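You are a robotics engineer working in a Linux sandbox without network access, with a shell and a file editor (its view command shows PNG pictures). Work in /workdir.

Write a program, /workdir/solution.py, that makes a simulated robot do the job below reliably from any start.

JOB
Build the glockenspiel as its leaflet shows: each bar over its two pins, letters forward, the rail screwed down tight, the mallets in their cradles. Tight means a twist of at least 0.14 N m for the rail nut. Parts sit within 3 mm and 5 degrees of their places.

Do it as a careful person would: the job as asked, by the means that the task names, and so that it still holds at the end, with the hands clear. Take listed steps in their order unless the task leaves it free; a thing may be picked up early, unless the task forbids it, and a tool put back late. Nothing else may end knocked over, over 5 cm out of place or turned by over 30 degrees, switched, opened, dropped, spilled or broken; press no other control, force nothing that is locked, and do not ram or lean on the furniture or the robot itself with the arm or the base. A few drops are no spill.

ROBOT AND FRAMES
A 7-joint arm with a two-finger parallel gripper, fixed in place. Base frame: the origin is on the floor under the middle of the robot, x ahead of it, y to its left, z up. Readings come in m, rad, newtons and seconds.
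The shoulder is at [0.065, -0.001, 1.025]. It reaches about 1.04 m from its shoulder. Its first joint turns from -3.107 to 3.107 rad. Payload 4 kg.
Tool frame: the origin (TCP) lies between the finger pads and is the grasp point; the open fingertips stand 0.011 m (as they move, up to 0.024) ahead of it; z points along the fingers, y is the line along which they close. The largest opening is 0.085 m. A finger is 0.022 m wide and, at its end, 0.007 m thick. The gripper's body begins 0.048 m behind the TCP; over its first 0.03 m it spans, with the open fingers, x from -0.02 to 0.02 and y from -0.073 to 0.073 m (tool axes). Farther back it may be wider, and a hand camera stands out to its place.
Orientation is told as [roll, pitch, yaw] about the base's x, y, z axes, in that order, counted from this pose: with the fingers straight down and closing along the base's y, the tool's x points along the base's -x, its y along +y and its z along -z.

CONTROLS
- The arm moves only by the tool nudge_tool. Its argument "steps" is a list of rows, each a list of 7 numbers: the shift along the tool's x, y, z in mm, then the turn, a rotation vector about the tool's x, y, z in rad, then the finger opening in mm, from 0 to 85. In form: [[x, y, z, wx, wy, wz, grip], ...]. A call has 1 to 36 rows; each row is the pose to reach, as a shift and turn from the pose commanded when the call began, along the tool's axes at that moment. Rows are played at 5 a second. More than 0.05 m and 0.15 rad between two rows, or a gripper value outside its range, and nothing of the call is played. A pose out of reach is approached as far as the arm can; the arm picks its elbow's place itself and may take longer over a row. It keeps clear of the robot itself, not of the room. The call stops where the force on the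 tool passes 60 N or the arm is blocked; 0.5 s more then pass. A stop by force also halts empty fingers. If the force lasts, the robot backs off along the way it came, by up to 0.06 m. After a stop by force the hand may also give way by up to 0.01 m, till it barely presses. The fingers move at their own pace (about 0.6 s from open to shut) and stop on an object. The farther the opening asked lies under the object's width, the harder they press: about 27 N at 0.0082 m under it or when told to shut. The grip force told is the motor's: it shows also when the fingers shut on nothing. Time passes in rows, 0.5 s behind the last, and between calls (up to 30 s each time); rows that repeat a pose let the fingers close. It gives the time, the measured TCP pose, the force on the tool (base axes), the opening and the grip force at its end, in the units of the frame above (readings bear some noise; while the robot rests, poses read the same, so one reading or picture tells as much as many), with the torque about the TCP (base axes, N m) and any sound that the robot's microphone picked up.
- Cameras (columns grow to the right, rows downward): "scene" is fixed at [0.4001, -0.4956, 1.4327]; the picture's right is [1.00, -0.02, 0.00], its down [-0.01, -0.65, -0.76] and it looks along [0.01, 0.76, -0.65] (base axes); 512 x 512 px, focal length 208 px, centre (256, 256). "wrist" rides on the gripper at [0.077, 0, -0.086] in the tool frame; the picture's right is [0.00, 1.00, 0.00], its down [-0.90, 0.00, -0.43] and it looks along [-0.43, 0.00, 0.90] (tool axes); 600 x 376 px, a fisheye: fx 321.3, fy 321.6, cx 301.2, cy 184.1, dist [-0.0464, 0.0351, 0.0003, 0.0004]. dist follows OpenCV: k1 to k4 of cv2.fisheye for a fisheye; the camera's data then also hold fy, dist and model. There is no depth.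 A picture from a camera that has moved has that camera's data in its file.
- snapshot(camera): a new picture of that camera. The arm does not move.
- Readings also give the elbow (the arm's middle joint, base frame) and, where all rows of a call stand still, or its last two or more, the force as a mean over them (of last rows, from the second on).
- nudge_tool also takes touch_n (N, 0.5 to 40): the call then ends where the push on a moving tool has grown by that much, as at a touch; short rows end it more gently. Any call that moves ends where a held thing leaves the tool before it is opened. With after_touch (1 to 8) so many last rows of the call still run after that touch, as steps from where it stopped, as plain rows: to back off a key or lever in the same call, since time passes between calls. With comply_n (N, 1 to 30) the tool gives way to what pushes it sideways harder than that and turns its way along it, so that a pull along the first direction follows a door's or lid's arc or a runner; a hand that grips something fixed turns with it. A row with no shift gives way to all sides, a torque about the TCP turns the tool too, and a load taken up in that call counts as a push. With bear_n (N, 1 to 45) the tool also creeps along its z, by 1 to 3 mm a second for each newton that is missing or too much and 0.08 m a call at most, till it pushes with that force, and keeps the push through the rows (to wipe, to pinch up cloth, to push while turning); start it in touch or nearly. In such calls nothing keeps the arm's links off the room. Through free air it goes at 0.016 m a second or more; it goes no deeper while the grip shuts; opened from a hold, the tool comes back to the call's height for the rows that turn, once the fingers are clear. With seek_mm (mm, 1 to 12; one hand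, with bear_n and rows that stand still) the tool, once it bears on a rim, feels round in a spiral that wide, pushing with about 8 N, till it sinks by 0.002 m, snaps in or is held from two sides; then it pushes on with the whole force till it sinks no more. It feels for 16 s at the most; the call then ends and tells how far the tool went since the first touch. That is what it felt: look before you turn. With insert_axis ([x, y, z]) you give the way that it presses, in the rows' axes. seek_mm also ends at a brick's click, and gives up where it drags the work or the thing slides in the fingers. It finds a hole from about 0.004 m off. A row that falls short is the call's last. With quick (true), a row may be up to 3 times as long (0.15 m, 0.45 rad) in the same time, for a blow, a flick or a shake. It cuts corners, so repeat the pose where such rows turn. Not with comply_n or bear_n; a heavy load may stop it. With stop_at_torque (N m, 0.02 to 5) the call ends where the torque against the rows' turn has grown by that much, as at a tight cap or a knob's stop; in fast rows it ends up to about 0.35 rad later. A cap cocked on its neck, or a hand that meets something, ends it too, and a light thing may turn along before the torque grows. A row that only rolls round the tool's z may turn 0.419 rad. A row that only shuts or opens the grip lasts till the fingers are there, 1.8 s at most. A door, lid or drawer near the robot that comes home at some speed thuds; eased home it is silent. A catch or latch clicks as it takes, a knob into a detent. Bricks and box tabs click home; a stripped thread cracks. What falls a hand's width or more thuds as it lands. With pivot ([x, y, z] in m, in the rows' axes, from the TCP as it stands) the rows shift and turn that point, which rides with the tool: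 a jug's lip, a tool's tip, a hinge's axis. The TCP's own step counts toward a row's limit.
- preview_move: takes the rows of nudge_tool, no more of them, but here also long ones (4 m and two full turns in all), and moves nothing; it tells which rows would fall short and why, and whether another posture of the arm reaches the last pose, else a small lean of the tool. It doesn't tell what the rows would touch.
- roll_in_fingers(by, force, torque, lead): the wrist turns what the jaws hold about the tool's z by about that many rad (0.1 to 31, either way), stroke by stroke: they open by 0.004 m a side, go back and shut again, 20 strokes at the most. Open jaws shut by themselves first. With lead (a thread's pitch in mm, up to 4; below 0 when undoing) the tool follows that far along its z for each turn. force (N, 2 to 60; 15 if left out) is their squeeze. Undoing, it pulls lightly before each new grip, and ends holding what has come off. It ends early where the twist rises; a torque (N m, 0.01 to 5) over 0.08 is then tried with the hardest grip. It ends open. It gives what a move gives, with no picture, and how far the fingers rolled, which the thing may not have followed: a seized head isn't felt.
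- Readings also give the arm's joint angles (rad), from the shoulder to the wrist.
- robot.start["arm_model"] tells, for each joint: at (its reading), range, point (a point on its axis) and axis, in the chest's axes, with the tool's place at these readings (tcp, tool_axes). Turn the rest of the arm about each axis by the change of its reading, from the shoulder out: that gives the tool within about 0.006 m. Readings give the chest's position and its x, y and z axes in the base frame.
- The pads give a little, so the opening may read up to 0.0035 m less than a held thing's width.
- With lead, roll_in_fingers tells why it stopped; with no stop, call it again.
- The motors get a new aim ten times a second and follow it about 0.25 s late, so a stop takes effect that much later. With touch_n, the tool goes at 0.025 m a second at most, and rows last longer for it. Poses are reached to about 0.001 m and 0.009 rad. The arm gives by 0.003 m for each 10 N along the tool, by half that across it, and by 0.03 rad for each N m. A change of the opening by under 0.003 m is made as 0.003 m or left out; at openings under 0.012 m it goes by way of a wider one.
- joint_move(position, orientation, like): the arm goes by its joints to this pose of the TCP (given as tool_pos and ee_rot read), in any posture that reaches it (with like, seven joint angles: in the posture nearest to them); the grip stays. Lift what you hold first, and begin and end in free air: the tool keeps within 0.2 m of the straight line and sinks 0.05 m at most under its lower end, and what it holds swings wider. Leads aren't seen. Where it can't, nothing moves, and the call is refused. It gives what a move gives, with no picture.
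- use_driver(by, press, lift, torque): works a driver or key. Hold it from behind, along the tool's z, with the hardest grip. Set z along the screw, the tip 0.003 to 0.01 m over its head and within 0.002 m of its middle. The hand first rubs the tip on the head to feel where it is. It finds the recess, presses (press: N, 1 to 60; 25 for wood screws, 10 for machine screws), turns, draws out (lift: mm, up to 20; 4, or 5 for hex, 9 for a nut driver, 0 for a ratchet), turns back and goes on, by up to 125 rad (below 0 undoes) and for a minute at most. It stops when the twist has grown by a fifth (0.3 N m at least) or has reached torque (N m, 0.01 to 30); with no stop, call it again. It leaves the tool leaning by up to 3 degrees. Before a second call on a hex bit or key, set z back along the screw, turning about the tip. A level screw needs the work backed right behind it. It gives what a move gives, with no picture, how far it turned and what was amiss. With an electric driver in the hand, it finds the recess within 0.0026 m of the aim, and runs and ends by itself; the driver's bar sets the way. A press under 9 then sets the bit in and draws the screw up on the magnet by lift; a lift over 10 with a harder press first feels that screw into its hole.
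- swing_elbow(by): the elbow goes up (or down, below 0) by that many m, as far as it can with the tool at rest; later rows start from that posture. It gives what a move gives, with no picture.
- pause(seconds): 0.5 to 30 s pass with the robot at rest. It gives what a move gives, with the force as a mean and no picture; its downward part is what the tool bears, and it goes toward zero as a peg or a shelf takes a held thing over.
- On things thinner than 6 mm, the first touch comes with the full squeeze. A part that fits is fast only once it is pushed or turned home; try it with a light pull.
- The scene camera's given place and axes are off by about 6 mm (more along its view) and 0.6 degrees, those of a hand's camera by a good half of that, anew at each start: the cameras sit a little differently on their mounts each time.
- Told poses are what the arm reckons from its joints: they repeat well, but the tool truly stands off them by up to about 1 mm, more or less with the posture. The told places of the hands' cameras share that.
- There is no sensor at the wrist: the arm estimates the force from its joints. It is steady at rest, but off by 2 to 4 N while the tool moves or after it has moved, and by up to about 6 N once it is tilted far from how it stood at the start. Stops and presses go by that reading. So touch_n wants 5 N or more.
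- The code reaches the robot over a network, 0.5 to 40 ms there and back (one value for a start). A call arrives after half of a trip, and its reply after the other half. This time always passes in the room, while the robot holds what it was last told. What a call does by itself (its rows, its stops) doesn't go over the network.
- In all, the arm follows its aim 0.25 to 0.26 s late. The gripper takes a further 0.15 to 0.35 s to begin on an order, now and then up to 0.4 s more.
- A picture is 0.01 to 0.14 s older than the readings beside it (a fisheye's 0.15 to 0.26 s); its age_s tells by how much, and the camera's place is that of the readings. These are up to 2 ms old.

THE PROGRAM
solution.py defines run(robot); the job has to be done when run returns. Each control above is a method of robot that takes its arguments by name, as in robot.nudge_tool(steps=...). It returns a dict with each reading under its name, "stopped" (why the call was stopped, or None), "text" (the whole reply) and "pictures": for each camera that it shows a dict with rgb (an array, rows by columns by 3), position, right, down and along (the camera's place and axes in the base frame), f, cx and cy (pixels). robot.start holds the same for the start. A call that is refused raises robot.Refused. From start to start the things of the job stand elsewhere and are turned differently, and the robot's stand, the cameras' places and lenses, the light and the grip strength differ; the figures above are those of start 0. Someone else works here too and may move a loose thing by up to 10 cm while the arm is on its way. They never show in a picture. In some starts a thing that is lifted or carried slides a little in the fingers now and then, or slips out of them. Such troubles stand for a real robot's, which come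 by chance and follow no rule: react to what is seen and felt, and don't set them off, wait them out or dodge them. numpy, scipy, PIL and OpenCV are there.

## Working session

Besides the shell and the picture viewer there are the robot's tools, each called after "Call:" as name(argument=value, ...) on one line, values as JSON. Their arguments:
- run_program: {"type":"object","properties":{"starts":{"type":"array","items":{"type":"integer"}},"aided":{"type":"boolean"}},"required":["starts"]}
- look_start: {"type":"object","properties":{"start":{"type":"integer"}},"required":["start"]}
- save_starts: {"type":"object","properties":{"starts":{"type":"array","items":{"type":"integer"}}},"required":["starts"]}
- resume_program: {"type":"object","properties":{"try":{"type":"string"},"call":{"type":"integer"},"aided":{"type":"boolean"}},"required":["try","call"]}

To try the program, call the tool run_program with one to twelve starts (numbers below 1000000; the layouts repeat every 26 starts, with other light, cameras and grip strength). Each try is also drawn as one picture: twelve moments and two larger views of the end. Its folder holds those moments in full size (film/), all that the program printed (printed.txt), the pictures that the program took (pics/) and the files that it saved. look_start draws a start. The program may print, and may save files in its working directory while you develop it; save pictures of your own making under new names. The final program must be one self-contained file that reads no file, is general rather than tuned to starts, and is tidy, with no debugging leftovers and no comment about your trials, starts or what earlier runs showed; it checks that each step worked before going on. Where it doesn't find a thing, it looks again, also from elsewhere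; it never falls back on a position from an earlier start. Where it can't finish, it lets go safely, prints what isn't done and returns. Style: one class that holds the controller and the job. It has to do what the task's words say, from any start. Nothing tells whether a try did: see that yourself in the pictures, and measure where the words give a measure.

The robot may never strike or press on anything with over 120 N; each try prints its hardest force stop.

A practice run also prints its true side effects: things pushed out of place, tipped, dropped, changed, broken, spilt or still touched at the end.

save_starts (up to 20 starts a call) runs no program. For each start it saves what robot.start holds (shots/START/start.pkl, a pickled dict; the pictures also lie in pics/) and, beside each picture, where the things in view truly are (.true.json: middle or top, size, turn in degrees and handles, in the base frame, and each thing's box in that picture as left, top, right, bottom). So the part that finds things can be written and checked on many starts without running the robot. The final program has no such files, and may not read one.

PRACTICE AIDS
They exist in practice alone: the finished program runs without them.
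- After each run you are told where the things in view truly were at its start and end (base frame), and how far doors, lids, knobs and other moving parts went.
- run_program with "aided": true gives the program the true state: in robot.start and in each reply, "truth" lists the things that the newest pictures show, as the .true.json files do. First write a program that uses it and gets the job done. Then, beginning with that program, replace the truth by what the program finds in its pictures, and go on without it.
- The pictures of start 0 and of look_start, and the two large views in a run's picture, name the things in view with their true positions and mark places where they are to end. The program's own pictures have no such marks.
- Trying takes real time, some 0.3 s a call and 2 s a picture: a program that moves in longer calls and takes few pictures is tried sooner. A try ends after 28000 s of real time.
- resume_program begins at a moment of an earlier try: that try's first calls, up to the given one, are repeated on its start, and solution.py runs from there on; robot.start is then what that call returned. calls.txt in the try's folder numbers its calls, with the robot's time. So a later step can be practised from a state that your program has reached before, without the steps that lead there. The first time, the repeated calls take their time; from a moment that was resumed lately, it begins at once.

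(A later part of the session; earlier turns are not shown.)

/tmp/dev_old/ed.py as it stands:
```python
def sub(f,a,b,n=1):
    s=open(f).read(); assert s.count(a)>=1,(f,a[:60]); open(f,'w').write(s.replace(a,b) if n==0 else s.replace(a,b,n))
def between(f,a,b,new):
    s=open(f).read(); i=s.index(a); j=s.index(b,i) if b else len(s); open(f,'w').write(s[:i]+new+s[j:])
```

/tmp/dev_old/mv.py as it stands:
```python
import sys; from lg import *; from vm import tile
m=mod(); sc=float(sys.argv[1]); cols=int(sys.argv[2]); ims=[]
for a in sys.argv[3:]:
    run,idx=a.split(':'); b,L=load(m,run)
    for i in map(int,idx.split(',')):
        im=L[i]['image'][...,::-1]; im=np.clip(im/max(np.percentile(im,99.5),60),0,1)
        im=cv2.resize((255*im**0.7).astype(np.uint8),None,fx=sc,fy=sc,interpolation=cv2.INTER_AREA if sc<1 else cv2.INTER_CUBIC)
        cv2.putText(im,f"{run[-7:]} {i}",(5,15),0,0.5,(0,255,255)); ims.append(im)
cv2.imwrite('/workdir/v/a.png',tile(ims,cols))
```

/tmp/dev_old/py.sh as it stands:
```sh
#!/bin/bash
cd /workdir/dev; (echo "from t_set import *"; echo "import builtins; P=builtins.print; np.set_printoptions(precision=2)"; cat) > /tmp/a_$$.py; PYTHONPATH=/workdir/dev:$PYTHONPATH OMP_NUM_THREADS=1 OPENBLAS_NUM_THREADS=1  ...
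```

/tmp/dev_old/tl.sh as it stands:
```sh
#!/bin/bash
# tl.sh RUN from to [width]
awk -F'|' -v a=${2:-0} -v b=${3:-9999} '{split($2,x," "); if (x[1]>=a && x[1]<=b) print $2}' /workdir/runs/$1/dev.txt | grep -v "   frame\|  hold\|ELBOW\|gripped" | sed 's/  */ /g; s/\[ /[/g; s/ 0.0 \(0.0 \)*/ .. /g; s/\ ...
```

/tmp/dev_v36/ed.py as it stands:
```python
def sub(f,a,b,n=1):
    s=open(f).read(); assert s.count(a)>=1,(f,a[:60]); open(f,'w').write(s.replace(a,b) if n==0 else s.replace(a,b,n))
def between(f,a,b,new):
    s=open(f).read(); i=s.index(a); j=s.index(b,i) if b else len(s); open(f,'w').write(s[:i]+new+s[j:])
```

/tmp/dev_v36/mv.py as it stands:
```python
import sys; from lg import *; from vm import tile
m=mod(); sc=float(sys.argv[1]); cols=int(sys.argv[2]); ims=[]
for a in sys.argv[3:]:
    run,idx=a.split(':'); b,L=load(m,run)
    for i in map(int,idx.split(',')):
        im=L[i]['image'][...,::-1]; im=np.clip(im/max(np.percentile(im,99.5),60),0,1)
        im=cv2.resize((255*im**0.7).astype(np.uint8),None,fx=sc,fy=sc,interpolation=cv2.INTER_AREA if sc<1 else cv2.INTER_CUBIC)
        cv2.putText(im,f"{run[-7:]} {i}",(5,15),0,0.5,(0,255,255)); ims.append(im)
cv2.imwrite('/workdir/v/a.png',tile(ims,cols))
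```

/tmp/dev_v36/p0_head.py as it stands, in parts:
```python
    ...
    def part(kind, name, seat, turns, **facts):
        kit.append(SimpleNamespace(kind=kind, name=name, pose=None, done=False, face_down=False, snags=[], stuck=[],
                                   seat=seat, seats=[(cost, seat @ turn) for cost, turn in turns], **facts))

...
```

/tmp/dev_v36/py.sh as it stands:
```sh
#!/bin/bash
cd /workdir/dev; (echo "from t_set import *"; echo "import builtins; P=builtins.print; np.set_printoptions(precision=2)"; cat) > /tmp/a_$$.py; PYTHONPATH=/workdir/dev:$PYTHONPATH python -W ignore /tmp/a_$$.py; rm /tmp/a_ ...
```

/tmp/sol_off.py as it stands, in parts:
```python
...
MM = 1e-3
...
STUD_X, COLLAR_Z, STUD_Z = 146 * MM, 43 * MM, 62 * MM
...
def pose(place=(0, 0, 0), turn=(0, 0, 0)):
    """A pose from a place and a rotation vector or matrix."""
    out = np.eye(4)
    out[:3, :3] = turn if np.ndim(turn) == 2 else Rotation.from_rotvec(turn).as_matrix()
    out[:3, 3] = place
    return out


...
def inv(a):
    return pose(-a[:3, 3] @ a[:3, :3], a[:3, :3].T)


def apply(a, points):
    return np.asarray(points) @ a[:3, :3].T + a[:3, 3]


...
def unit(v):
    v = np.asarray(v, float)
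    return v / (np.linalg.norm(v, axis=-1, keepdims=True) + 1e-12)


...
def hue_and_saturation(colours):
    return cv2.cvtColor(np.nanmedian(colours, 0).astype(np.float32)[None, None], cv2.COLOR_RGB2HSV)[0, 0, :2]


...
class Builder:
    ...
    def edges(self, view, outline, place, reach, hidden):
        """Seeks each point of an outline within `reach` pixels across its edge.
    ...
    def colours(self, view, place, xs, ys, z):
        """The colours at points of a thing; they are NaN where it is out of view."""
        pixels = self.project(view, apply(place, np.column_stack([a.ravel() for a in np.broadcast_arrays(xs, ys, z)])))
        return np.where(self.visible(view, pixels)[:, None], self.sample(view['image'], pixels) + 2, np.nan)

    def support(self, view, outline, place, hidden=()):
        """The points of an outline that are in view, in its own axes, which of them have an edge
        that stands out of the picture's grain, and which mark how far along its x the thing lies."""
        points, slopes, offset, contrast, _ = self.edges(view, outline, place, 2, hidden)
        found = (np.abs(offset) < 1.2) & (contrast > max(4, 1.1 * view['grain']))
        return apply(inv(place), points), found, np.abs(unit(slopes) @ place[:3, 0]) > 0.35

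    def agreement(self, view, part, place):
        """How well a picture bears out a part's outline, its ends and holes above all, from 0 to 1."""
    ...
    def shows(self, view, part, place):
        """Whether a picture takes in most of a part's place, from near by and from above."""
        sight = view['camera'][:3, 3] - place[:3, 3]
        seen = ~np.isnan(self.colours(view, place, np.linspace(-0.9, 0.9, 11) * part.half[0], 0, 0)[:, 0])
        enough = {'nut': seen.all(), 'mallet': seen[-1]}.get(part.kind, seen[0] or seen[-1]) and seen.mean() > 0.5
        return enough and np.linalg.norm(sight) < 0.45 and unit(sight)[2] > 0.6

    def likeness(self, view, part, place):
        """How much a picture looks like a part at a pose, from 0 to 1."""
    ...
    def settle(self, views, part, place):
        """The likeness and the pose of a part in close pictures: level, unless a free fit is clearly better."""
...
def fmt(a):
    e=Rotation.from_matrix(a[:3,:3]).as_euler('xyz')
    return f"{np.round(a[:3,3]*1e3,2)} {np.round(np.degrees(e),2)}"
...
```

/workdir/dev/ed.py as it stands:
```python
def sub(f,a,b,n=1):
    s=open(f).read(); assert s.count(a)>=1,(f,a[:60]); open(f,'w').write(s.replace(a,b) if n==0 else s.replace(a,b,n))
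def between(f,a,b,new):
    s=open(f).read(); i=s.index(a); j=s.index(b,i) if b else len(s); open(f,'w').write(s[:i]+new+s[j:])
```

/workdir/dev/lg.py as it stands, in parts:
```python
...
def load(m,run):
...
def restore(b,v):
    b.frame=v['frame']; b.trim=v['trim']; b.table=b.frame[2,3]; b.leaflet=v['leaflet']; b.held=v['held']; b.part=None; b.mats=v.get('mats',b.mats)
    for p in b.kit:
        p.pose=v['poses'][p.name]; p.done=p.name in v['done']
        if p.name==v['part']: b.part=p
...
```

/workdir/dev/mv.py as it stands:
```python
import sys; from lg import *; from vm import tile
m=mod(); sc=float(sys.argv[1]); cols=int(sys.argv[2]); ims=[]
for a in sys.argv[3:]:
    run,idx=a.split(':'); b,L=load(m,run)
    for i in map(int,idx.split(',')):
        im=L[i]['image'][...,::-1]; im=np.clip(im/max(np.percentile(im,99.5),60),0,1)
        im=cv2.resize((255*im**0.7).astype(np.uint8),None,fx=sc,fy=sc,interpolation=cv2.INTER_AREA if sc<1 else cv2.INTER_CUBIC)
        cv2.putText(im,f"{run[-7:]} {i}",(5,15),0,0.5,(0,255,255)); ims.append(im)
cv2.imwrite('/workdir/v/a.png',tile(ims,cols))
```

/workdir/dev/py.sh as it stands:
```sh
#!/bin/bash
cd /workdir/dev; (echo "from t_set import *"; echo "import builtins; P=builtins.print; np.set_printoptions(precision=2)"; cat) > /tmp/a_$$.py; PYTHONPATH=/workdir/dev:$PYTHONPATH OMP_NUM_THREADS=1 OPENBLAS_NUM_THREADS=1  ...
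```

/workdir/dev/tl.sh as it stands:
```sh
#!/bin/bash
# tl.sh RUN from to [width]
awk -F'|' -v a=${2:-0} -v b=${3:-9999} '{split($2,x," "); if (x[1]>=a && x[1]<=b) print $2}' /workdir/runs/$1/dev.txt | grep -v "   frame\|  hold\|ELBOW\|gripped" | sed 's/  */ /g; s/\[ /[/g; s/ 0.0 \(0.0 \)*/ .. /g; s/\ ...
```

View /workdir/v/a.png

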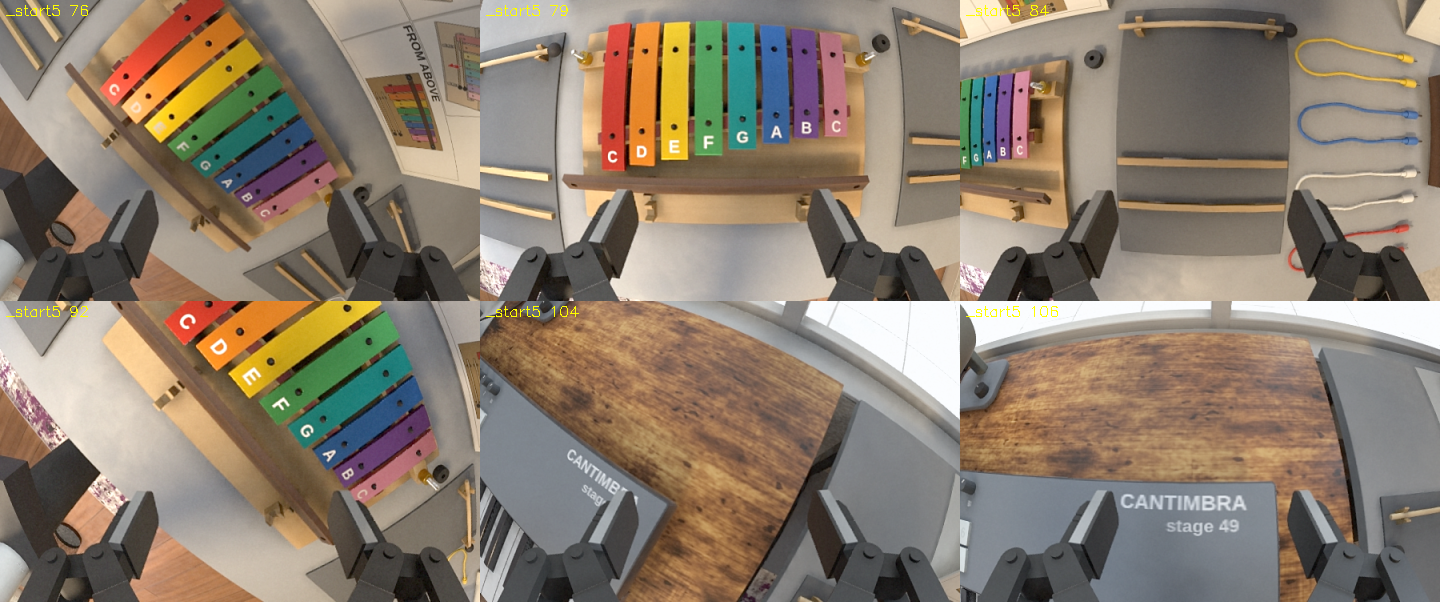

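```bash
cd /workdir/dev; cat p2_find.py
```

```text
    # ---------------------------------------------------------------- finding things

    def overhead(self, view):
        """The picture laid flat on a plane just over the table, with a way back to places."""
        if 'overhead' not in view:
            eye, level = view['camera'][:3, 3], self.table + 15 * MM
            cell = max(eye[2] - level, 0.12) / 240
            steps = np.arange(-360, 361) * cell
            pixels = self.project(view, np.stack(np.broadcast_arrays(eye[0] + steps, eye[1] + steps[:, None], level), -1))
            image = self.sample(view['image'], pixels)

            def place(at, z):
                return eye + (np.r_[eye[:2] + (np.array(at) - 360) * cell, level] - eye) * (eye[2] - z) / (eye[2] - level)

            hsv = cv2.cvtColor(cv2.GaussianBlur(image, (0, 0), 1.0) + 2, cv2.COLOR_RGB2HSV)
            view['overhead'] = SimpleNamespace(
                cell=cell, place=place, hue=hsv[..., 0], saturation=hsv[..., 1], tones=np.log(image + 8),
                shade=np.log(image.mean(2) + 4), seen=self.visible(view, pixels))
        return view['overhead']

    def blobs(self, view, hues, size, z):
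        """Poses of patches that have about these hues and this length and width."""
        plan, found = self.overhead(view), []
        (length, width), low = size, hues[0]
        coloured = plan.seen & ((plan.hue - low) % 360 < hues[1] - low)
        disc = [cv2.getStructuringElement(cv2.MORPH_ELLIPSE, (2 * round(r / plan.cell) + 1,) * 2)
                for r in (min(width / 6, 6 * MM), min(width / 4, 8 * MM))]
        for least in (0.72, 0.56, 0.44, 0.36, 0.29, 0.22):
            mask = (coloured & (plan.saturation > least)).astype(np.uint8)
            mask = cv2.morphologyEx(cv2.morphologyEx(mask, cv2.MORPH_CLOSE, disc[0]), cv2.MORPH_OPEN, disc[1])
            for contour in cv2.findContours(mask, cv2.RETR_LIST, cv2.CHAIN_APPROX_SIMPLE)[0]:
                middle, sides, angle = cv2.minAreaRect(contour)
                long = max(sides) * plan.cell
                if not 0.7 * length < long < 1.2 * length:
                    continue
                moments = cv2.moments(contour)
                if not 0.55 * width < moments['m00'] * plan.cell ** 2 / long < 1.15 * width + 10 * MM:
                    continue
                yaw = np.radians(angle) + (sides[1] > sides[0]) * np.pi / 2
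                if width < 10 * MM:
                    across = np.array([-np.sin(yaw), np.cos(yaw)])
                    middle += across * (across @ (np.array([moments['m10'], moments['m01']]) / moments['m00'] - middle))
                missing = (length - long) / 2
                for along in (0, missing, -missing) if missing > 5 * MM else (0,):
                    guess = flat(plan.place(middle, z), yaw) @ pose((along, 0, 0))
                    if all(np.linalg.norm(guess[:3, 3] - other[:3, 3]) > 3 * MM for other in found):
                        found.append(guess)
        return found

    def ribbons(self, view, size, z):
        """Poses of pairs of straight edges of this length and width, for things on a like colour."""
        plan, found = self.overhead(view), []
        cell = np.linalg.norm(plan.place((1, 0), z) - plan.place((0, 0), z))
        slope = cv2.Scharr(plan.tones, -1, 1, 0) + 1j * cv2.Scharr(plan.tones, -1, 0, 1)
        grain = -(slope ** 2).sum(2) / ((np.abs(slope) ** 2).sum(2) + 3) * plan.seen
        length, half = round(size[0] / cell), round(size[1] / 2 / cell)
        for yaw in np.arange(0, np.pi, 0.02):
            turn = cv2.getRotationMatrix2D((360, 360), np.degrees(yaw), 1)
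            along = cv2.warpAffine((grain * np.exp(-2j * yaw)).real.astype(np.float32), turn, grain.shape)
            run = cv2.blur(along, (length, 2))
            score = np.minimum(np.roll(run, half, 0), np.roll(run, -half, 0))
            for row, column in np.argwhere((score > 0.25) & (score == cv2.dilate(score, np.ones((5, 41))))):
                found.append((score[row, column], plan.place(cv2.invertAffineTransform(turn) @ (column, row, 1), z), yaw))
        best = []
        for _, place, yaw in sorted(found, key=lambda entry: -entry[0]):
            if len(best) < 10 and all((np.abs(apply(inv(other), place)[:2]) > (20 * MM, 3 * MM)).any() for other in best):
                best.append(flat(place, yaw))
        return [guess @ pose((along, 0, 0)) for guess in best for along in (0, -10 * MM, 10 * MM)]

    def dark_spots(self, view, z, bored):
        """Places of dark spots of a nut's or a mallet head's size: with a darker middle, or else just grey."""
        plan = self.overhead(view)
        fine, bore, body, around = (cv2.GaussianBlur(plan.shade, (0, 0), s * MM / plan.cell) for s in (1.2, 3, 6, 12))
        clear = cv2.erode(plan.seen.astype(np.uint8), np.ones((round(16 * MM / plan.cell),) * 2)) > 0
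        dark = np.maximum(around - body + 0.02, 0) * clear
        score = np.sqrt(np.maximum(bore - fine, 0) * dark) if bored else dark
        peaks = (score == cv2.dilate(score, np.ones((11, 11)))) & (score > 0.03)
        rows, columns = np.nonzero(peaks & (bored | (plan.saturation < 0.35)))
        return [plan.place((columns[k], rows[k]), z) for k in np.argsort(-score[rows, columns])[:40 if bored else 10]]

    def shafts(self, view, z):
        """Poses of mallets: from each dark spot, the directions with the clearest pair of straight edges."""
        plan, found = self.overhead(view), []
        yaws, run = np.arange(0, 2 * np.pi, 0.01), np.linspace(25 * MM, HEAD_X - TAIL_X, 60)
        origin = plan.place((0, 0), z)
        cell = plan.place((1, 0), z)[0] - origin[0]
        for head in self.dark_spots(view, z, bored=False):
            tones = []
            for side in np.array([0, -2, 2]) * SHAFT_RADIUS:
                points = complex(*(head - origin)[:2]) + np.exp(1j * yaws)[:, None] * (1j * side - run)
                tones.append(self.sample(plan.tones, np.stack([points.real, points.imag], -1) / cell)[..., :2].mean(2))
            score = np.clip(tones[0] - np.maximum(*tones[1:]), -0.1, 0.15).mean(1)
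            if score.max() > 0.03:
                found.append(flat(head, yaws[score.argmax()]) @ pose((-HEAD_X, 0, 0)))
        return found

    def colours(self, view, place, xs, ys, z):
        """The colours at points of a thing; they are NaN where it is out of view."""
        pixels = self.project(view, apply(place, np.column_stack([a.ravel() for a in np.broadcast_arrays(xs, ys, z)])))
        return np.where(self.visible(view, pixels)[:, None], self.sample(view['image'], pixels) + 2, np.nan)

    def support(self, view, outline, place, hidden=()):
        """The points of an outline that are in view, in its own axes, which of them have an edge
        that stands out of the picture's grain, and which mark how far along its x the thing lies."""
        points, slopes, offset, contrast, _ = self.edges(view, outline, place, 2, hidden)
        found = (np.abs(offset) < 1.2) & (contrast > max(4, 1.1 * view['grain']))
        return apply(inv(place), points), found, np.abs(unit(slopes) @ place[:3, 0]) > 0.35

    def agreement(self, view, part, place):
        """How well a picture bears out a part's outline, its ends and holes above all, from 0 to 1."""
        points, found, crosswise = self.support(view, part.outline, place)
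        if part.kind == 'nut':
            return found.sum() / (len(found) + 2)
        ends = [found[crosswise & (side * points[:, 0] > 0)] for side in (1, -1)[:1 if part.kind == 'mallet' else 2]]
        ends = [end.mean() for end in ends if len(end) > 5]
        return (found.mean() + 2 * min(ends)) / 3 if ends else 0.0

    def shows(self, view, part, place):
        """Whether a picture takes in most of a part's place, from near by and from above."""
        sight = view['camera'][:3, 3] - place[:3, 3]
        seen = ~np.isnan(self.colours(view, place, np.linspace(-0.9, 0.9, 11) * part.half[0], 0, 0)[:, 0])
        enough = {'nut': seen.all(), 'mallet': seen[-1]}.get(part.kind, seen[0] or seen[-1]) and seen.mean() > 0.5
        return enough and np.linalg.norm(sight) < 0.45 and unit(sight)[2] > 0.6

    def likeness(self, view, part, place):
        """How much a picture looks like a part at a pose, from 0 to 1."""
        if part.kind == 'nut' and part.on_edge:
            angles = np.arange(12) * np.pi / 6
            body, around = (self.colours(view, place, x * np.cos(angles), y * np.sin(angles), 0)
                            for x, y in ((3 * MM, 7 * MM), (16 * MM, 18 * MM)))
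            if np.isnan(body).any() or np.isnan(around).all():
                return 0.0
            flaws = [(np.median(body) / np.nanmedian(around) - 0.8) / 0.2, (hue_and_saturation(body)[1] - 0.33) / 0.2,
                     (0.87 - self.agreement(view, part, place)) / 0.45]
            return float(np.clip(1 - max(flaws), 0, 1))
        if part.kind == 'nut':
            angles, radii = np.arange(12) * np.pi / 6, np.array([[0.7], [5.2], [6.8], [8.4]]) * MM
            seen = self.colours(view, place, radii * np.cos(angles), radii * np.sin(angles), NUT_HEIGHT / 2)
            if np.isnan(seen[:12]).any():
                return 0.0
            low, face, high = np.nanpercentile(seen[12:].mean(1), [8, 50, 92])
            bore, patchy = seen[:12].mean() / face, ((high - low) / face - 0.2) / 0.35
            flaws = [(bore - 0.4) / 0.4, min(patchy, 3 * bore), (hue_and_saturation(seen[12:])[1] - 0.33) / 0.2]
            return float(np.clip(1 - max(flaws), 0, 1))
        run = np.linspace(-0.4, 0.4, 15)[:, None] * part.length
        face = self.colours(view, place, run, np.array([-0.25, 0.25]) * part.width, 0.9 * part.half[2] * part.on_edge)
        if np.isnan(face).all():
            return 0.0
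        (hue, saturation), face = hue_and_saturation(face), np.nanmedian(face, 0)
        if (hue - part.hues[0] + 12) % 360 > part.hues[1] - part.hues[0] + 24 or saturation < 0.15:
            return 0.0
        if part.kind == 'mallet':
            spread = np.array([-4, 0, 4]) * MM
            plain = np.median(self.colours(view, place, HEAD_X + spread[:, None], spread, 0)) > 0.6 * face.mean()
        else:
            axis, sight = np.eye(3)[1 if part.on_edge else 2], unit(apply(inv(place), view['camera'][:3, 3]))
            hole, side = STUD_X if part.kind == 'rail' else NODE * part.length, np.sign(sight) * axis * part.half
            holes, beside = (self.colours(view, place, [-x, x], *side[1:]) for x in (hole, hole - 8 * MM))
            contrast = np.linalg.norm(holes - beside, axis=1) / np.linalg.norm(beside, axis=1)
            plain = abs(sight @ axis) > 0.5 and (contrast < 0.2).any() and not (contrast > 0.2).any()
        if part.kind == 'rail':
            beside = self.colours(view, place, run, np.array([-1, 1]) * (part.width / 2 + 12 * MM), 0).mean(1)
            plain |= PALE_HUE < hue < 180 or (1.15 * beside < face.mean()).sum() > 0.75 * np.isfinite(beside).sum()
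        return self.agreement(view, part, place) * (0.3 if plain else 1)

    def letter_end(self, views, part, place):
        """Toward 1 if a bar's letter is at its end toward -x, toward -1 if at the other, about 0 if none shows."""
        ink, run, across = [], np.linspace(0.34, 0.45, 9)[:, None] * part.length, np.linspace(-5, 5, 9) * MM
        for view in views:
            ends = np.array([self.colours(view, place, side * run, across, BAR_HEIGHT / 2) for side in (-1, 1)])
            if not np.isnan(ends).any():
                face = np.median(ends, (0, 1))
                plain, white = np.percentile(ends[..., np.argmin(face)], (30, 92), 1)
                ink.append((white - plain) / face.max())
        near, far = np.mean(ink, 0) if ink else (0, 0)
        return (near - far) / (near + far + 0.05)

    def guesses(self, view, part, astray):
        """Rough poses for a part. One that has gone astray may lie on the frame, at any of its heights."""
        heights = np.array([3, 16, 29, 42]) * MM + part.half[2] if astray else np.array([part.rest])
        size, eye, middle = (part.length, part.width), view['camera'][:3, 3], self.table + heights.mean()
        if part.kind == 'mallet':
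            found = self.shafts(view, middle) if astray else []
            yield from (mat @ pose((0, MAT_MALLET_Y, part.rest)) for mat in self.mats)
        elif part.kind != 'nut':
            found = self.blobs(view, part.hues, size, middle)
            found += self.ribbons(view, size, middle) if astray and part.kind == 'rail' else []
        elif part.on_edge:
            found = [flat(spot, yaw) for spot in self.dark_spots(view, middle, False) for yaw in np.arange(6) * np.pi / 6]
        else:
            found = [flat(spot - part.half * UP) for spot in self.dark_spots(view, middle + part.half[2], True)]
        for guess, z in product(found, self.table + heights):
            guess = shifted(guess, (eye - guess[:3, 3]) * (z - middle) / (eye[2] - middle))
            if z < self.table + 25 * MM or (np.abs(apply(inv(self.frame), guess[:3, 3])) < PLATE + 0.04)[:2].all():
                yield guess

    def judge(self, views, part, place):
        """A part's likeness over all pictures that show it; those that have it in their middle count most."""
        total, weight = 0.0, 0.1
        for view in views:
            if self.shows(view, part, place):
                nearby = self.fit([view], part.outline, place, (1.5, 1.5, 0.5, 0, 0, 10), (3, 2))[0]
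                share = unit(apply(inv(view['camera']), place[:3, 3]))[2] ** 6
                total += share * max(self.likeness(view, part, there) for there in (place, nearby))
                weight += share
        return total / weight

    def vacant(self, part, place):
        """Whether a pose for a part is not that of another part, or inside one. A loose nut may have been knocked away."""
        others = [other for other in self.kit if other is not part and other.pose is not None
                  and (other.done or other.kind != 'nut' or part.kind == 'nut')]
        ends = np.array([[-1], [1]]) * part.half * (1, 0, 0) * (part.kind != 'nut')
        if any(np.abs(apply(self.place_of(other), ends) - apply(place, ends))[:, :2].max() < 8 * MM
               for other in others if other.kind == part.kind != 'bar'):
            return False
        table, *_, leaflet = self.obstacles()
        boxes = [box for other in others for box in bulk(other, self.place_of(other))]
        return clearance([(place, part.half * 0.5)], [table, leaflet, *boxes]) > -1 * MM

    def search(self, views, part, astray=False):
        """The poses at which pictures show a part, with their likeness, the likeliest first."""
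        found, tip = [], 100 if astray else 10
        for view in views:
            for guess in self.guesses(view, part, astray):
                if not self.shows(view, part, guess) or any(gap(guess, other)[0] < 8 * MM and mark > 0.8
                                                            for mark, other in found):
                    continue
                if part.kind in ('bar', 'rail'):
                    guess = self.fit([view], part.outline, guess, (8, 8, 5, 200 if part.on_edge else tip / 2, tip / 2, 100))[0]
                elif part.kind == 'mallet':
                    guess = self.fit([view], part.outline, guess, (6, 3, 2, 0, 5, 20), (5, 3, 2)[astray:])[0]
                elif part.on_edge:
                    guess = max((self.fit([view], part.outline, guess, (5, 5, 0, 0, 0, 300), reaches)
                                 for reaches in ((12, 8, 5, 3, 2), (6, 4, 2))), key=lambda fit: fit[1])[0]
                elif self.likeness(view, part, guess) > 0.15:
                    guess = self.fit([view], part.outline, guess, (2, 2, 0, 0, 0, 0), (3, 2))[0]
                if self.likeness(view, part, guess) < 0.5:
                    continue
                showing = [other for other in views if other is view or self.shows(other, part, guess)]
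                slack = {'nut': (3, 3, 3, 0, 0, 60), 'mallet': (5, 5, 4, 0, tip, 30)}.get(part.kind, (5, 5, 4, tip, tip, 30))
                if astray:
                    starts = [(guess, slack, (8, 6, 4, 3, 2)), (guess, slack, (3, 2))]
                else:
                    level = flat((*guess[:2, 3], self.table + part.rest), yaw_of(guess))
                    starts = [(guess, slack, (6, 4, 3, 2)), (level, np.multiply(slack, (1, 1, 0, 0, 0, 1)), (6, 4, 3, 2))]
                places = [self.fit(showing, part.outline, *start)[0] for start in starts]
                found += [(self.judge(views, part, place), place) for place in places if self.vacant(part, place)]
        return sorted(found, key=lambda entry: -entry[0])

    def find_leaflet(self, views):
        """The leaflet stands behind the frame; it matters only as a thing to keep clear of."""
        hidden, best = placed(self.frame, frame_boxes()), 0.15
        for x, y, yaw in product(np.linspace(-0.12, 0.12, 7), (0.135, 0.16, 0.185), (-0.05, 0.05)):
            place = self.fit(views, leaflet_outline, self.frame @ flat((x, y, 0), yaw), (20, 20, 0, 0, 0, 50),
                             (24, 14, 8, 4), hidden)[0]
            found = [self.edges(view, leaflet_outline, place, 4, hidden) for view in views]
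            points, _, offset, contrast, _ = (np.concatenate(column) for column in zip(*found))
            sides, clear = points[:, 2] > self.table + MM, contrast ** 2 / (contrast ** 2 + 100) * (np.abs(offset) < 3)
            share = np.prod([clear[group].sum() / (group.sum() + 5) for group in (sides, ~sides)])
            if share > best:
                self.leaflet, best = place, share
```

```bash
cd /workdir/dev; cat t_set.py | head -60; cat ex.sh; ./py.sh <<E
b,L=load(m,'058_start5')
restore(b,L[94]) if 'restore' in globals() else 0
rail=b.kit[8]
t=[x for x in L[94]['truth'] if 'rail' in x['name']]
P(t)
E
```

```text
from lg import *
m=mod(); globals().update({k:v for k,v in vars(m).items() if not k.startswith('__') and k!='load'}); np.set_printoptions(suppress=True,precision=1,linewidth=200)
rng=np.random.default_rng(0)
def triples(L,tag):
    i=0
    while i<len(L)-2:
        if all(tag in L[i+k]['tags'][:3] for k in range(3)): yield i; i+=3
        else: i+=1
def tp(V,p):
    for v in V:
        for t in v['truth'] or []:
            if t['name']=='tone bar' and abs(t['size'][1]-p.length)<0.001: return flat(np.array(t['centre'])+UP*0.0005,np.radians(t['yaw'])+np.pi/2)
if __name__=='__main__':
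  for run,name,idx in (('026_start4','teal bar',(58,63,68,73)),('026_start4','yellow bar',(46,)),('026_start0','yellow bar',(26,30)),('026_start3','red bar',(18,22))):
    b,L=load(m,run); p=[p for p in b.kit if p.name==name][0]
    for i in idx:
        V=L[i:i+3]; restore(b,V[0]); T=tp(V,p); out=''
        for cr in (False,True):
            m.CR[0]=cr; R=[]
            for k in range(8):
                g=T@pose(rng.normal(size=3)*(2,2,3)*MM,rng.normal(size=3)*(0.05,0.02,0.02))
                P,s=b.fit(V,p.outline,g,(6,5,8,120,100,60),(14,10,7,5,3,2,1.5)); R.append((s*100,(P[2,3]-T[2,3])*1e3,np.degrees(rotvec(inv(T)@P)[0])))
            R=np.array(sorted(R)); out+=f" | {R[-1]} {R[4]} {R[0]} lvl {b.fit(V,p.outline,T,(3,3,0,0,0,30),(5,3,2,1.5))[1]:.2f}"
        print(name[:3],i,round((T[2,3]-b.table)*1e3,1),out)
def dry(b):
    def mv(*c,**k): b.aim=c[-1]; b.n=len(c)
    b.lift_elbow=lambda:None; b.move=mv; b.set_fingers=lambda o:setattr(b,"opening",o); b.__class__=type('Dry',(m.Builder,),{'tool':property(lambda s:s.aim)})
def stocked(pat='0[2-9][0-9]*'):
    seen=set()
    for run in [os.path.basename(r) for r in sorted(glob.glob('/workdir/runs/'+pat))[::-1] if os.path.exists(r+'/log.pkl')]:
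        s=int(run.split('start')[-1])%26
        if s in seen: continue
        try: b,L=load(m,run)
        except Exception: continue
        ia=[i for i,v in enumerate(L) if v['tags'][0] in('approach','fetch')]
        if not ia or L[0]['tags'][0]!='find_frame' or any(L[ia[0]]['poses'][p.name] is None for p in b.kit[:8]): continue
        seen.add(s); restore(b,L[ia[0]]); dry(b); yield run,b,L
#!/bin/bash
export K=$1 R=$2
H=0 ./py.sh < t_exam.txt > /tmp/e0 & H=1 ./py.sh < t_exam.txt > /tmp/e1; wait
cat /tmp/e0 /tmp/e1 | awk '{print $4,$5}' | sort | uniq -c; cat /tmp/e0 /tmp/e1 | awk '$5=="WRONG" || $5=="miss"' | sort
[{'name': 'keeper rail', 'centre': [0.507, 0.328, 0.76], 'size': [0.316, 0.018, 0.008], 'yaw': 135.0, 'tilt': 51, 'foot_top_z': [0.75, 0.769]}, {'name': 'rail nut', 'centre': [0.315, 0.679, 0.736], 'size': [0.02, 0.02, 0.012], 'yaw': 71.0, 'tilt': 0, 'foot_top_z': [0.73, 0.742]}, {'name': 'rail nut', 'centre': [0.772, 0.298, 0.731], 'size': [0.02, 0.02, 0.012], 'yaw': 154.0, 'tilt': 0, 'foot_top_z': [0.725, 0.737]}]
```

```bash
cd /workdir/dev; ./py.sh <<E
b,L=load(m,'058_start5')
restore(b,L[92])
rail=b.kit[8]; vars(rail).update(rail.forms[1])
g=b.frame@pose(np.array([-11.5,-62.5,35.3])*MM,Rotation.from_euler('xyz',np.radians([39,0,-179])).as_matrix())
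V=L[92:95]
mk,pl=b.settle(V,rail,g); P(mk,m.fmt(inv(b.frame)@pl))
for form in (1,0):
  vars(rail).update(rail.forms[form]); part=rail
  place=pl if form else pl@pose(turn=(-np.pi/2,0,0))
  for view in L[92:98]:
    run = np.linspace(-0.4, 0.4, 15)[:, None] * part.length
    face = b.colours(view, place, run, np.array([-0.25, 0.25]) * part.width, 0.9 * part.half[2] * part.on_edge)
    (hue, saturation), face = hue_and_saturation(face), np.nanmedian(face, 0)
    axis, sight = np.eye(3)[1 if part.on_edge else 2], unit(apply(inv(place), view['camera'][:3, 3]))
    hole, side = STUD_X, np.sign(sight) * axis * part.half
    holes, beside = (b.colours(view, place, [-x, x], *side[1:]) for x in (hole, hole - 8 * MM))
    contrast = np.linalg.norm(holes - beside, axis=1) / np.linalg.norm(beside, axis=1)
    bs = b.colours(view, place, run, np.array([-1, 1]) * (part.width / 2 + 12 * MM), 0).mean(1)
    P(form,round(hue),round(saturation,2),face,round(sight@axis,2),contrast,(1.15 * bs < face.mean()).sum(),np.isfinite(bs).sum(),round(b.agreement(view,part,place),2),round(b.likeness(view,part,place),2),b.shows(view,part,place))
E
```

```text
0.29877816712703287 [-11.16 -62.31  35.14] [  39.31    0.08 -179.95]
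1 22 0.47 [53.95 37.62 28.44] 0.39 [0.62 0.8 ] 5 29 0.0 0.0 True
1 23 0.42 [59.85 44.21 34.63] 0.38 [0.8  0.55] 5 30 0.0 0.0 True
1 23 0.56 [59.79 38.99 26.44] 0.63 [0.73  nan] 3 26 0.93 0.93 True
1 22 0.47 [64.76 45.58 34.58] 0.4 [0.65 0.77] 4 29 0.0 0.0 True
1 22 0.42 [59.56 43.6  34.51] 0.4 [0.8  0.59] 4 30 0.0 0.0 True
1 22 0.55 [59.57 38.92 26.9 ] 0.63 [0.79  nan] 2 26 0.91 0.91 True
0 23 0.5 [55.81 38.53 27.69] 0.39 [0.62 0.8 ] 2 28 0.0 0.0 True
0 25 0.47 [60.22 43.58 32.07] 0.38 [0.8  0.55] 6 28 0.0 0.0 True
0 23 0.56 [60.66 39.83 26.83] 0.63 [0.73  nan] 3 25 0.93 0.93 True
0 23 0.5 [65.93 45.85 33.02] 0.4 [0.65 0.77] 1 28 0.0 0.0 True
0 24 0.47 [59.21 42.53 31.47] 0.4 [0.8  0.59] 8 29 0.0 0.0 True
0 25 0.55 [60.89 41.45 27.63] 0.63 [0.79  nan] 6 26 0.91 0.91 True
```

```bash
cd /workdir/dev; ./py.sh <<E
b,L=load(m,'058_start5')
restore(b,L[92])
rail=b.kit[8]; vars(rail).update(rail.forms[1])
g=b.frame@pose(np.array([-11.16,-62.3,35.14])*MM,Rotation.from_euler('xyz',np.radians([39.3,0,-179.95])).as_matrix())
for view in L[92:95]:
    pts,found,cw=b.support(view,rail.outline,g)
    points, slopes, offset, contrast, _ = b.edges(view, rail.outline, g, 2, ())
    e=np.abs(pts[:,0])>0.1575
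    P(len(pts),found.mean(),e.sum(),np.round(np.abs(unit(slopes) @ g[:3, 0])[e],2),found[e].astype(int),np.round(pts[e,0],2))
E
./tl.sh 058_start6 0 999 150 | grep -v "sits.*bar" | awk '$1>70' | grep -i "nut\|Stopped\|slides" | head -70
```

```text
219 0.8082191780821918 4 [0.33 0.33 0.33 0.33] [1 1 1 1] [-0.16 -0.16 -0.16 -0.16]
222 0.9144144144144144 5 [0.32 0.32 0.32 0.32 0.32] [1 1 1 1 1] [0.16 0.16 0.16 0.16 0.16]
210 0.780952380952381 12 [0.62 0.62 0.62 0.62 0.62 0.62 0.69 0.69 0.69 0.69 0.69 0.69] [1 1 1 1 1 1 1 1 1 1 1 1] [-0.16 -0.16 -0.16 -0.16 -0.16 -0.16 -0.16 -0.16 -0.16 -0.16 -0.16 -0.16]
118 left nut examined [-260 209 6. ] [0 0 46] [0. 0.32 0.32] 
124 left nut examined [-250 245 6. ] [0. 0 46] [0.97] 
125 left nut seen put [-251 246 6. ] [0. 0 46] 1.0 tool [-258 233 57] [-179 -53 57] 0.035
125 The left nut: TEST DROP.
128 left nut examined [-185 134 11 ] [0 0 72] [0. 0.29 0.31 0.95 0.95] EDGE
131 left nut examined [-185 134 11 ] [0 0 72] [0.91] EDGE
132 left nut seen lay_down [-185 134 11 ] [0 0 72] 0.82 tool [-185 134 62] [-179 8.82 -108 ] 0.035
136 left nut examined [-324 -49 16 ] [0 0. -13] [0.46 0. 0. 0.43 0.44] EDGE
142 left nut examined [-324 -48 16 ] [0. 0. 166] [0.52 0.25 0.27 0.52 0.52] EDGE
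143 left nut seen roll_over [-325 -48 16 ] [0. 0. 167] 0.88 tool [-327 -47 68] [180 25 167 ] 0.035
143 The left nut: stopped in row 36: the held thing left the tool; the commanded pose is now the measured one.
147 left nut examined [333 31 41] [0.28 4.77 18] [0.] EDGE
153 left nut examined [173 -72 11 ] [0 0. 113] [0.77] EDGE
153 slides [(0.2, False, [-8.0, 19]), (0.2, False, [8.0, -19]), (0.9, False, [-15, -38]), (1.2, True, [-8.0, 19]), (1.2, True, [19, 8.0]), (1.2, True,
153 The left nut: there was no room for the fingers.
157 left nut examined [171 -65 11 ] [0. 0 92] [0. 0.23 0.26 0.27 0.26] EDGE
173 left nut examined [172 -65 11] [53 -24 36] [0.81] 
174 left nut seen put [172 -65 12] [53 -23 36] 1.0 tool [181 -72 64] [160 1.78 -83] 0.035
179 sits left nut 3 [-0.13 -0.2 0.25] [1.86 0.07 0 ] 0.75
179 The left nut: it slides over the thread this way up.
183 sits left nut 3 [-0.28 -0.71 -0.15] [-0.08 0.49 0. ] 0.72
184 left nut seen roll_over [-146 66 57] [0 0 176] 0.8 tool [-130 65 107] [-179 -57 175] 0.035
188 left nut examined [-286 -46 16 ] [0 0 -86] [0.36 0. 0.04] EDGE
194 left nut examined [-286 -46 16 ] [0 0 90] [0.59 0.62 0.62] EDGE
195 left nut seen roll_over [-286 -46 16 ] [0 0. 89] 0.93 tool [-286 -45 68] [179 17 90] 0.035
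199 left nut examined [329 18 11 ] [0. 0 8.22] [0.97] 
200 left nut seen put [329 17 11 ] [0. 0 8.53] 1.0 tool [329 17 65] [179 -11 87] 0.035
205 sits left nut 3 [-0.32 -0.49 0.05] [1.41 0.12 0. ] 0.71
205 The left nut: it slides over the thread this way up.
209 sits left nut 3 [-0.28 -0.44 0.02] [1.45 0.91 0.01] 0.73
210 left nut seen roll_over [-145 66 57] [0. 0. 176] 0.71 tool [-131 65 107] [179 -57 176] 0.035
214 left nut examined [-283 -46 16 ] [0. 0 90] [0.56 0.26 0. 0.54 0.56] EDGE
215 left nut seen roll_over [-283 -45 16 ] [0. 0. 90] 0.86 tool [-284 -44 68] [-179 17 90] 0.035
219 left nut examined [323 32 11 ] [0 0 46] [0. 0.97 0.97] 
220 left nut seen put [323 32 11 ] [0 0 47] 0.9 tool [324 31 65] [-179 -11 91] 0.035
225 sits left nut 3 [0.46 0.16 -0.25] [-0.75 0.13 0 ] 0.7
225 The left nut: it slides over the thread this way up.
229 sits left nut 3 [0.31 0.48 -0.1 ] [3.21 0.87 0.03] 0.78
230 left nut seen roll_over [-145 67 57] [0 0. 176] 0.8 tool [-129 66 107] [179 -57 176] 0.035
234 left nut examined [-283 -46 16 ] [0 0. 91] [0.11 0. 0. 0.47 0.49] EDGE
240 left nut examined [-283 -46 16 ] [0. 0 92] [0.65 0.65 0.65] EDGE
241 left nut seen roll_over [-283 -46 16 ] [0. 0 91] 0.8 tool [-283 -47 67] [180 -8.59 92] 0.035
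245 left nut examined [-320 -48 11 ] [0. 0. -164] [0.94] 
246 left nut seen put [-320 -48 11 ] [0 0. -164] 1.0 tool [-319 -48 63] [-179 -0.11 113] 0.035
251 sits left nut 3 [0.07 0.23 -0.24] [1.24 1.01 0.01] 0.65
251 The left nut: it slides over the thread this way up.
255 sits left nut 3 [0.11 0.55 -0.19] [1.75 0.1 0. ] 0.72
256 left nut seen roll_over [-145 67 56] [0 0 176] 0.82 tool [-130 67 106] [-179 -57 176 ] 0.035
260 left nut examined [-278 -46 16 ] [0. 0. -89] [0.43 0. 0. ] EDGE
266 left nut examined [-278 -46 16 ] [0. 0. 90] [0.52 0. 0. 0.53 0.52] EDGE
267 left nut seen roll_over [-278 -46 16 ] [0. 0. 91] 0.87 tool [-278 -47 67] [179 -8.71 90] 0.035
271 left nut examined [-319 -48 11 ] [0 0. -165] [0.97] 
272 left nut seen put [-319 -48 11 ] [0 0. -165] 0.94 tool [-319 -48 63] [179 0. 90] 0.035
277 sits left nut 3 [0.69 -0.05 -0.18] [1.14 -0.88 -0.01] 0.74
277 The left nut: it slides over the thread this way up.
281 sits left nut 3 [0.55 -0.39 -0.35] [-1.55 0.18 0 ] 0.76
282 left nut seen roll_over [-145 67 56 ] [0. 0 15] 0.52 tool [-162 62 105] [-179 -63 15] 0.035
282 The left nut: it is not where it was.
286 sits left nut 3 [0.57 -0.12 -0.04] [0.3 -0.79 -0.01] 0.68
287 left nut seen roll_over [-145 67 57 ] [0 0. 15] 0.48 tool [-161 62 105] [179 -63 16] 0.035
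287 The left nut: it is not where it was.
291 sits left nut 3 [0.52 -0.22 -0.22] [-0.98 -0.41 0. ] 0.75
292 left nut seen roll_over [-145 67 56] [0 0. 15] 0.55 tool [-161 62 105] [-179 -63 15] 0.035
292 The left nut: it is not where it was.
296 sits left nut 3 [0.72 -0.03 0.27] [1.25 -1.34 -0.02] 0.75
297 left nut seen roll_over [-146 67 57] [0 0 15] 0.49 tool [-161 62 105] [179 -63 15] 0.035
297 The left nut: it is not where it was.
301 sits left nut 3 [0.7 -0.17 0.39] [1.49 -1.21 -0.01] 0.68
302 left nut seen roll_over [-145 66 57] [0. 0 153] 0.64 tool [-133 61 109] [179 -51 153] 0.035
306 left nut examined [-284 -32 16 ] [0 0 -13] [0.38 0.38 0.38] EDGE
```

```bash
cd /workdir/dev; ./py.sh <<E
b,L=load(m,'058_start6')
for i in (124,128,136,143,147,157,174,179,188,195,199,205,214,215,219,225,234,241,245,251,260,267,271,277,306):
    v=L[i]; F=v['frame']
    P(i,v['tags'][:3],[(np.round(apply(inv(F),t['centre'])*1e3),t['tilt'],t['yaw']) for t in v['truth'] or [] if 'nut' in t['name']], 'est', m.fmt(inv(F)@v['poses']['left nut']) if v['poses']['left nut'] is not None else None)
E
```

```text
124 ['look_at', 'close_views', 'examine'] [(array([-251.,  246.,    6.]), 0, 67.0), (array([242.,  30.,  11.]), 0, -121.0)] est [-251.11  245.83    6.9 ] [-0.    0.   46.59]
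128 ['look_at', 'close_views', 'examine'] [(array([-185.,  133.,   10.]), 90, -65.0), (array([242.,  30.,  11.]), 0, -121.0)] est [-146.52   67.27   81.87] [ 0.    0.   15.16]
136 ['look_at', 'close_views', 'examine'] [(array([-324.,  -49.,   15.]), 90, -150.0), (array([242.,  30.,  11.]), 0, -121.0)] est [-323.12  -48.95   16.4 ] [  0.17   0.06 -13.52]
143 ['fetch', 'install', 'complete'] [(array([-324.,  -49.,   15.]), 90, -150.0), (array([242.,  30.,  11.]), 0, -121.0)] est [-324.25  -48.54   16.  ] [  0.     0.   166.89]
147 ['look_at', 'close_views', 'examine'] [(array([174., -73.,  10.]), 90, -23.0), (array([242.,  30.,  11.]), 0, -121.0)] est [332.55  31.89  36.21] [ 0.    0.   21.86]
157 ['look_at', 'close_views', 'examine'] [(array([173., -65.,  12.]), 123, -54.0), (array([242.,  30.,  11.]), 0, -121.0)] est [166.1 -55.3  11. ] [ -0.     0.   113.41]
174 ['fetch', 'install', 'complete'] [(array([173., -65.,  12.]), 123, -54.0), (array([242.,  30.,  11.]), 0, -121.0)] est [172.46 -65.91  11.98] [ 53.88 -24.04  36.62]
179 ['look_at', 'close_views', 'sits'] [(array([-146.,   66.,   57.]), 180, -165.0), (array([242.,  31.,  11.]), 0, -121.0)] est [-146.09   67.32   64.26] [  0.29   0.14 -44.75]
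188 ['look_at', 'close_views', 'examine'] [(array([-286.,  -48.,   15.]), 90, 134.0), (array([242.,  30.,  11.]), 0, -121.0)] est [-282.63  -49.19   16.93] [  0.     0.   -89.32]
195 ['fetch', 'install', 'complete'] [(array([-286.,  -48.,   15.]), 90, 134.0), (array([242.,  30.,  11.]), 0, -121.0)] est [-286.85  -46.97   16.  ] [-0.   -0.   90.54]
199 ['look_at', 'close_views', 'examine'] [(array([330.,  18.,  11.]), 180, 5.0), (array([242.,  30.,  11.]), 0, -121.0)] est [333.38  18.71  17.76] [0.   0.   8.21]
205 ['look_at', 'close_views', 'sits'] [(array([-146.,   66.,   57.]), 180, 4.0), (array([242.,  30.,  11.]), 0, -121.0)] est [-145.54   67.71   64.02] [-0.22 -0.   15.2 ]
214 ['look_at', 'close_views', 'examine'] [(array([-283.,  -46.,   15.]), 90, -46.0), (array([242.,  30.,  11.]), 0, -121.0)] est [-282.28  -48.49   16.81] [  0.     0.   -89.02]
215 ['fetch', 'install', 'complete'] [(array([-283.,  -46.,   15.]), 90, -46.0), (array([242.,  30.,  11.]), 0, -121.0)] est [-283.93  -46.01   16.  ] [ 0.   -0.   90.56]
219 ['look_at', 'close_views', 'examine'] [(array([324.,  32.,  11.]), 180, -174.0), (array([243.,  30.,  11.]), 0, -121.0)] est [332.76  33.95  18.34] [0.   0.   7.99]
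225 ['look_at', 'close_views', 'sits'] [(array([-146.,   68.,   57.]), 180, 177.0), (array([242.,  30.,  11.]), 0, -121.0)] est [-146.33   67.33   64.5 ] [ 0.08  0.18 44.84]
234 ['look_at', 'close_views', 'examine'] [(array([-283.,  -47.,   15.]), 90, 135.0), (array([242.,  30.,  11.]), 0, -121.0)] est [-282.52  -48.72   16.17] [  0.     0.   -89.25]
241 ['fetch', 'install', 'complete'] [(array([-283.,  -47.,   15.]), 90, 135.0), (array([242.,  30.,  11.]), 0, -121.0)] est [-283.19  -46.77   16.  ] [ 0.   -0.   92.32]
245 ['look_at', 'close_views', 'examine'] [(array([-320.,  -49.,   11.]), 180, -167.0), (array([242.,  30.,  11.]), 0, -121.0)] est [-322.67  -48.98   15.55] [   0.      0.   -164.71]
251 ['look_at', 'close_views', 'sits'] [(array([-146.,   68.,   57.]), 180, -162.0), (array([242.,  31.,  11.]), 0, -121.0)] est [-146.1    67.98   64.78] [  -0.27    0.27 -165.05]
260 ['look_at', 'close_views', 'examine'] [(array([-278.,  -47.,   15.]), 90, 134.0), (array([242.,  30.,  11.]), 0, -121.0)] est [-282.51  -48.86   16.88] [  0.     0.   -89.25]
267 ['fetch', 'install', 'complete'] [(array([-278.,  -47.,   15.]), 90, 134.0), (array([242.,  30.,  11.]), 0, -121.0)] est [-278.66  -46.38   16.  ] [ 0.   0.  90.3]
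271 ['look_at', 'close_views', 'examine'] [(array([-320.,  -48.,   11.]), 180, -120.0), (array([242.,  30.,  11.]), 0, -121.0)] est [-323.12  -49.71   16.29] [   0.      0.   -164.67]
277 ['look_at', 'close_views', 'sits'] [(array([-145.,   67.,   57.]), 180, -123.0), (array([242.,  31.,  11.]), 0, -121.0)] est [-146.31   67.59   64.62] [  -0.09    0.09 -165.13]
306 ['look_at', 'close_views', 'examine'] [(array([-284.,  -33.,   15.]), 90, -150.0), (array([243.,  30.,  11.]), 0, -121.0)] est [-282.36  -33.92   16.98] [  0.     0.   -13.46]
```

```bash
cd /workdir/dev; python - <<E
from ed import *
help(sub)
E
./tl.sh 058_start9 0 999 150 | grep -i "front mallet\|Stopped\|slides" | head -40
```

```text
Help on function sub in module ed:

sub(f, a, b, n=1)

180 sink -0.9 [0.03 -0.44 6.1 ] [-0.07 -0.07 -0.08] stopped in row 19: the force on the tool
196 slides [(0.7, False, [-20, 7.0]), (1.5, True, [-7.0, -20]), (1.5, True, [20, -7.0]), (1.6, True, [14, -28])]
200 slides [(1.6, True, [19, -10]), (1.7, True, [10, -30])]
215 The right nut: it slides over the thread this way up.
252 front mallet seen put [294 67 19 ] [0 0. -2.61] 0.93 tool [333 56 68] [-153 -12 -9.02] 0.02
252 The front mallet: TEST DROP.
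255 front mallet examined [13 -79 17] [0. -0.95 0.06] [0.21 0.8 0.79] 
258 front mallet examined [13 -79 18] [0 -0.88 -0.09] [0.78] 
261 sits front mallet 3 [1.07 0.41 -1.18] [0 0.42 -0.2 ] 0.13
261 slides [(1.9, True, [-0.0, -21]), (2.0, True, [22, -22]), (2.0, True, [-22, -22])]
261 The front mallet: there was no room for the fingers.
265 sits front mallet 3 [-0.25 0.51 -0.26] [0. 0.07 0.02] 0.11
268 front mallet examined [13 -79 14] [0 -4.49 0.47] [0.05 0.79 0.79] 
268 slides [(2.1, True, [0.0, -31]), (2.2, True, [-29, -29]), (2.2, True, [29, -29])]
268 The front mallet: there was no room for the fingers.
272 front mallet examined [17 -79 15 ] [0. 0 0.11] [0.03 0.8 0.8 ] 
275 front mallet examined [13 -77 23] [0. 0.95 -0.49] [0.82] 
278 sits front mallet 3 [1.13 0.57 -0.97] [0 0.25 -0.18] 0.1
278 slides [(1.5, True, [15, -15]), (1.5, True, [-15, -15]), (1.5, True, [-0.0, -21]), (4.4, True, [61, -1.0])]
278 The front mallet: there was no room for the fingers.
282 sits front mallet 3 [0.72 1.09 -1.05] [0 0.2 -0.37] 0.12
285 front mallet examined [13 -78 19] [0 -0.41 -0.25] [0.09 0.78 0.76] 
288 sits front mallet 3 [0.8 0.68 -1.49] [0 0.33 -0.28] 0.15
288 slides [(1.9, True, [-0.0, -21]), (2.0, True, [22, -22]), (2.0, True, [-22, -22])]
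288 The front mallet: there was no room for the fingers.
292 sits front mallet 3 [0.31 0.78 -1.14] [0 0.31 -0.26] 0.12
295 front mallet examined [14 -79 15 ] [0 0 -0.11] [0.06 0.83 0.83] 
295 slides [(2.0, True, [-0.0, -21]), (2.1, True, [22, -22]), (2.1, True, [-22, -22])]
295 The front mallet: there was no room for the fingers.
299 front mallet examined [16 -79 15 ] [0. 0 -0.05] [0.04 0.82 0.82] 
299 slides [(2.0, True, [-0.0, -21]), (2.1, True, [22, -22]), (2.1, True, [-22, -22])]
299 The front mallet: there was no room for the fingers.
303 front mallet examined [13 -78 21 ] [0. 0.11 -0.1 ] [0.05 0.83 0.83] 
306 front mallet examined [14 -81 9.92] [0. -6.36 1.39] [0.81] 
306 slides [(1.8, True, [1.0, -51]), (2.0, True, [51, -49]), (2.0, True, [-49, -51])]
306 The front mallet: there was no room for the fingers.
310 front mallet examined [16 -78 15 ] [0. 0 0.28] [0. 0.83 0.83] 
313 front mallet examined [13 -77 24] [0. 1.64 -0.6 ] [0.82] 
316 sits front mallet 3 [1.5 1.01 -1.6 ] [0 0.45 -0.32] 0.14
316 slides [(1.5, True, [0.0, 21]), (1.5, True, [-0.0, -21]), (1.5, True, [-15, 15]), (1.5, True, [-15, -15]), (1.5, True, [15, -15]), (1.5, True, [15
```

```bash
cd /workdir/dev; python mv.py 1.2 2 058_start9:255,256,257,258
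```

```text
(no output)
```

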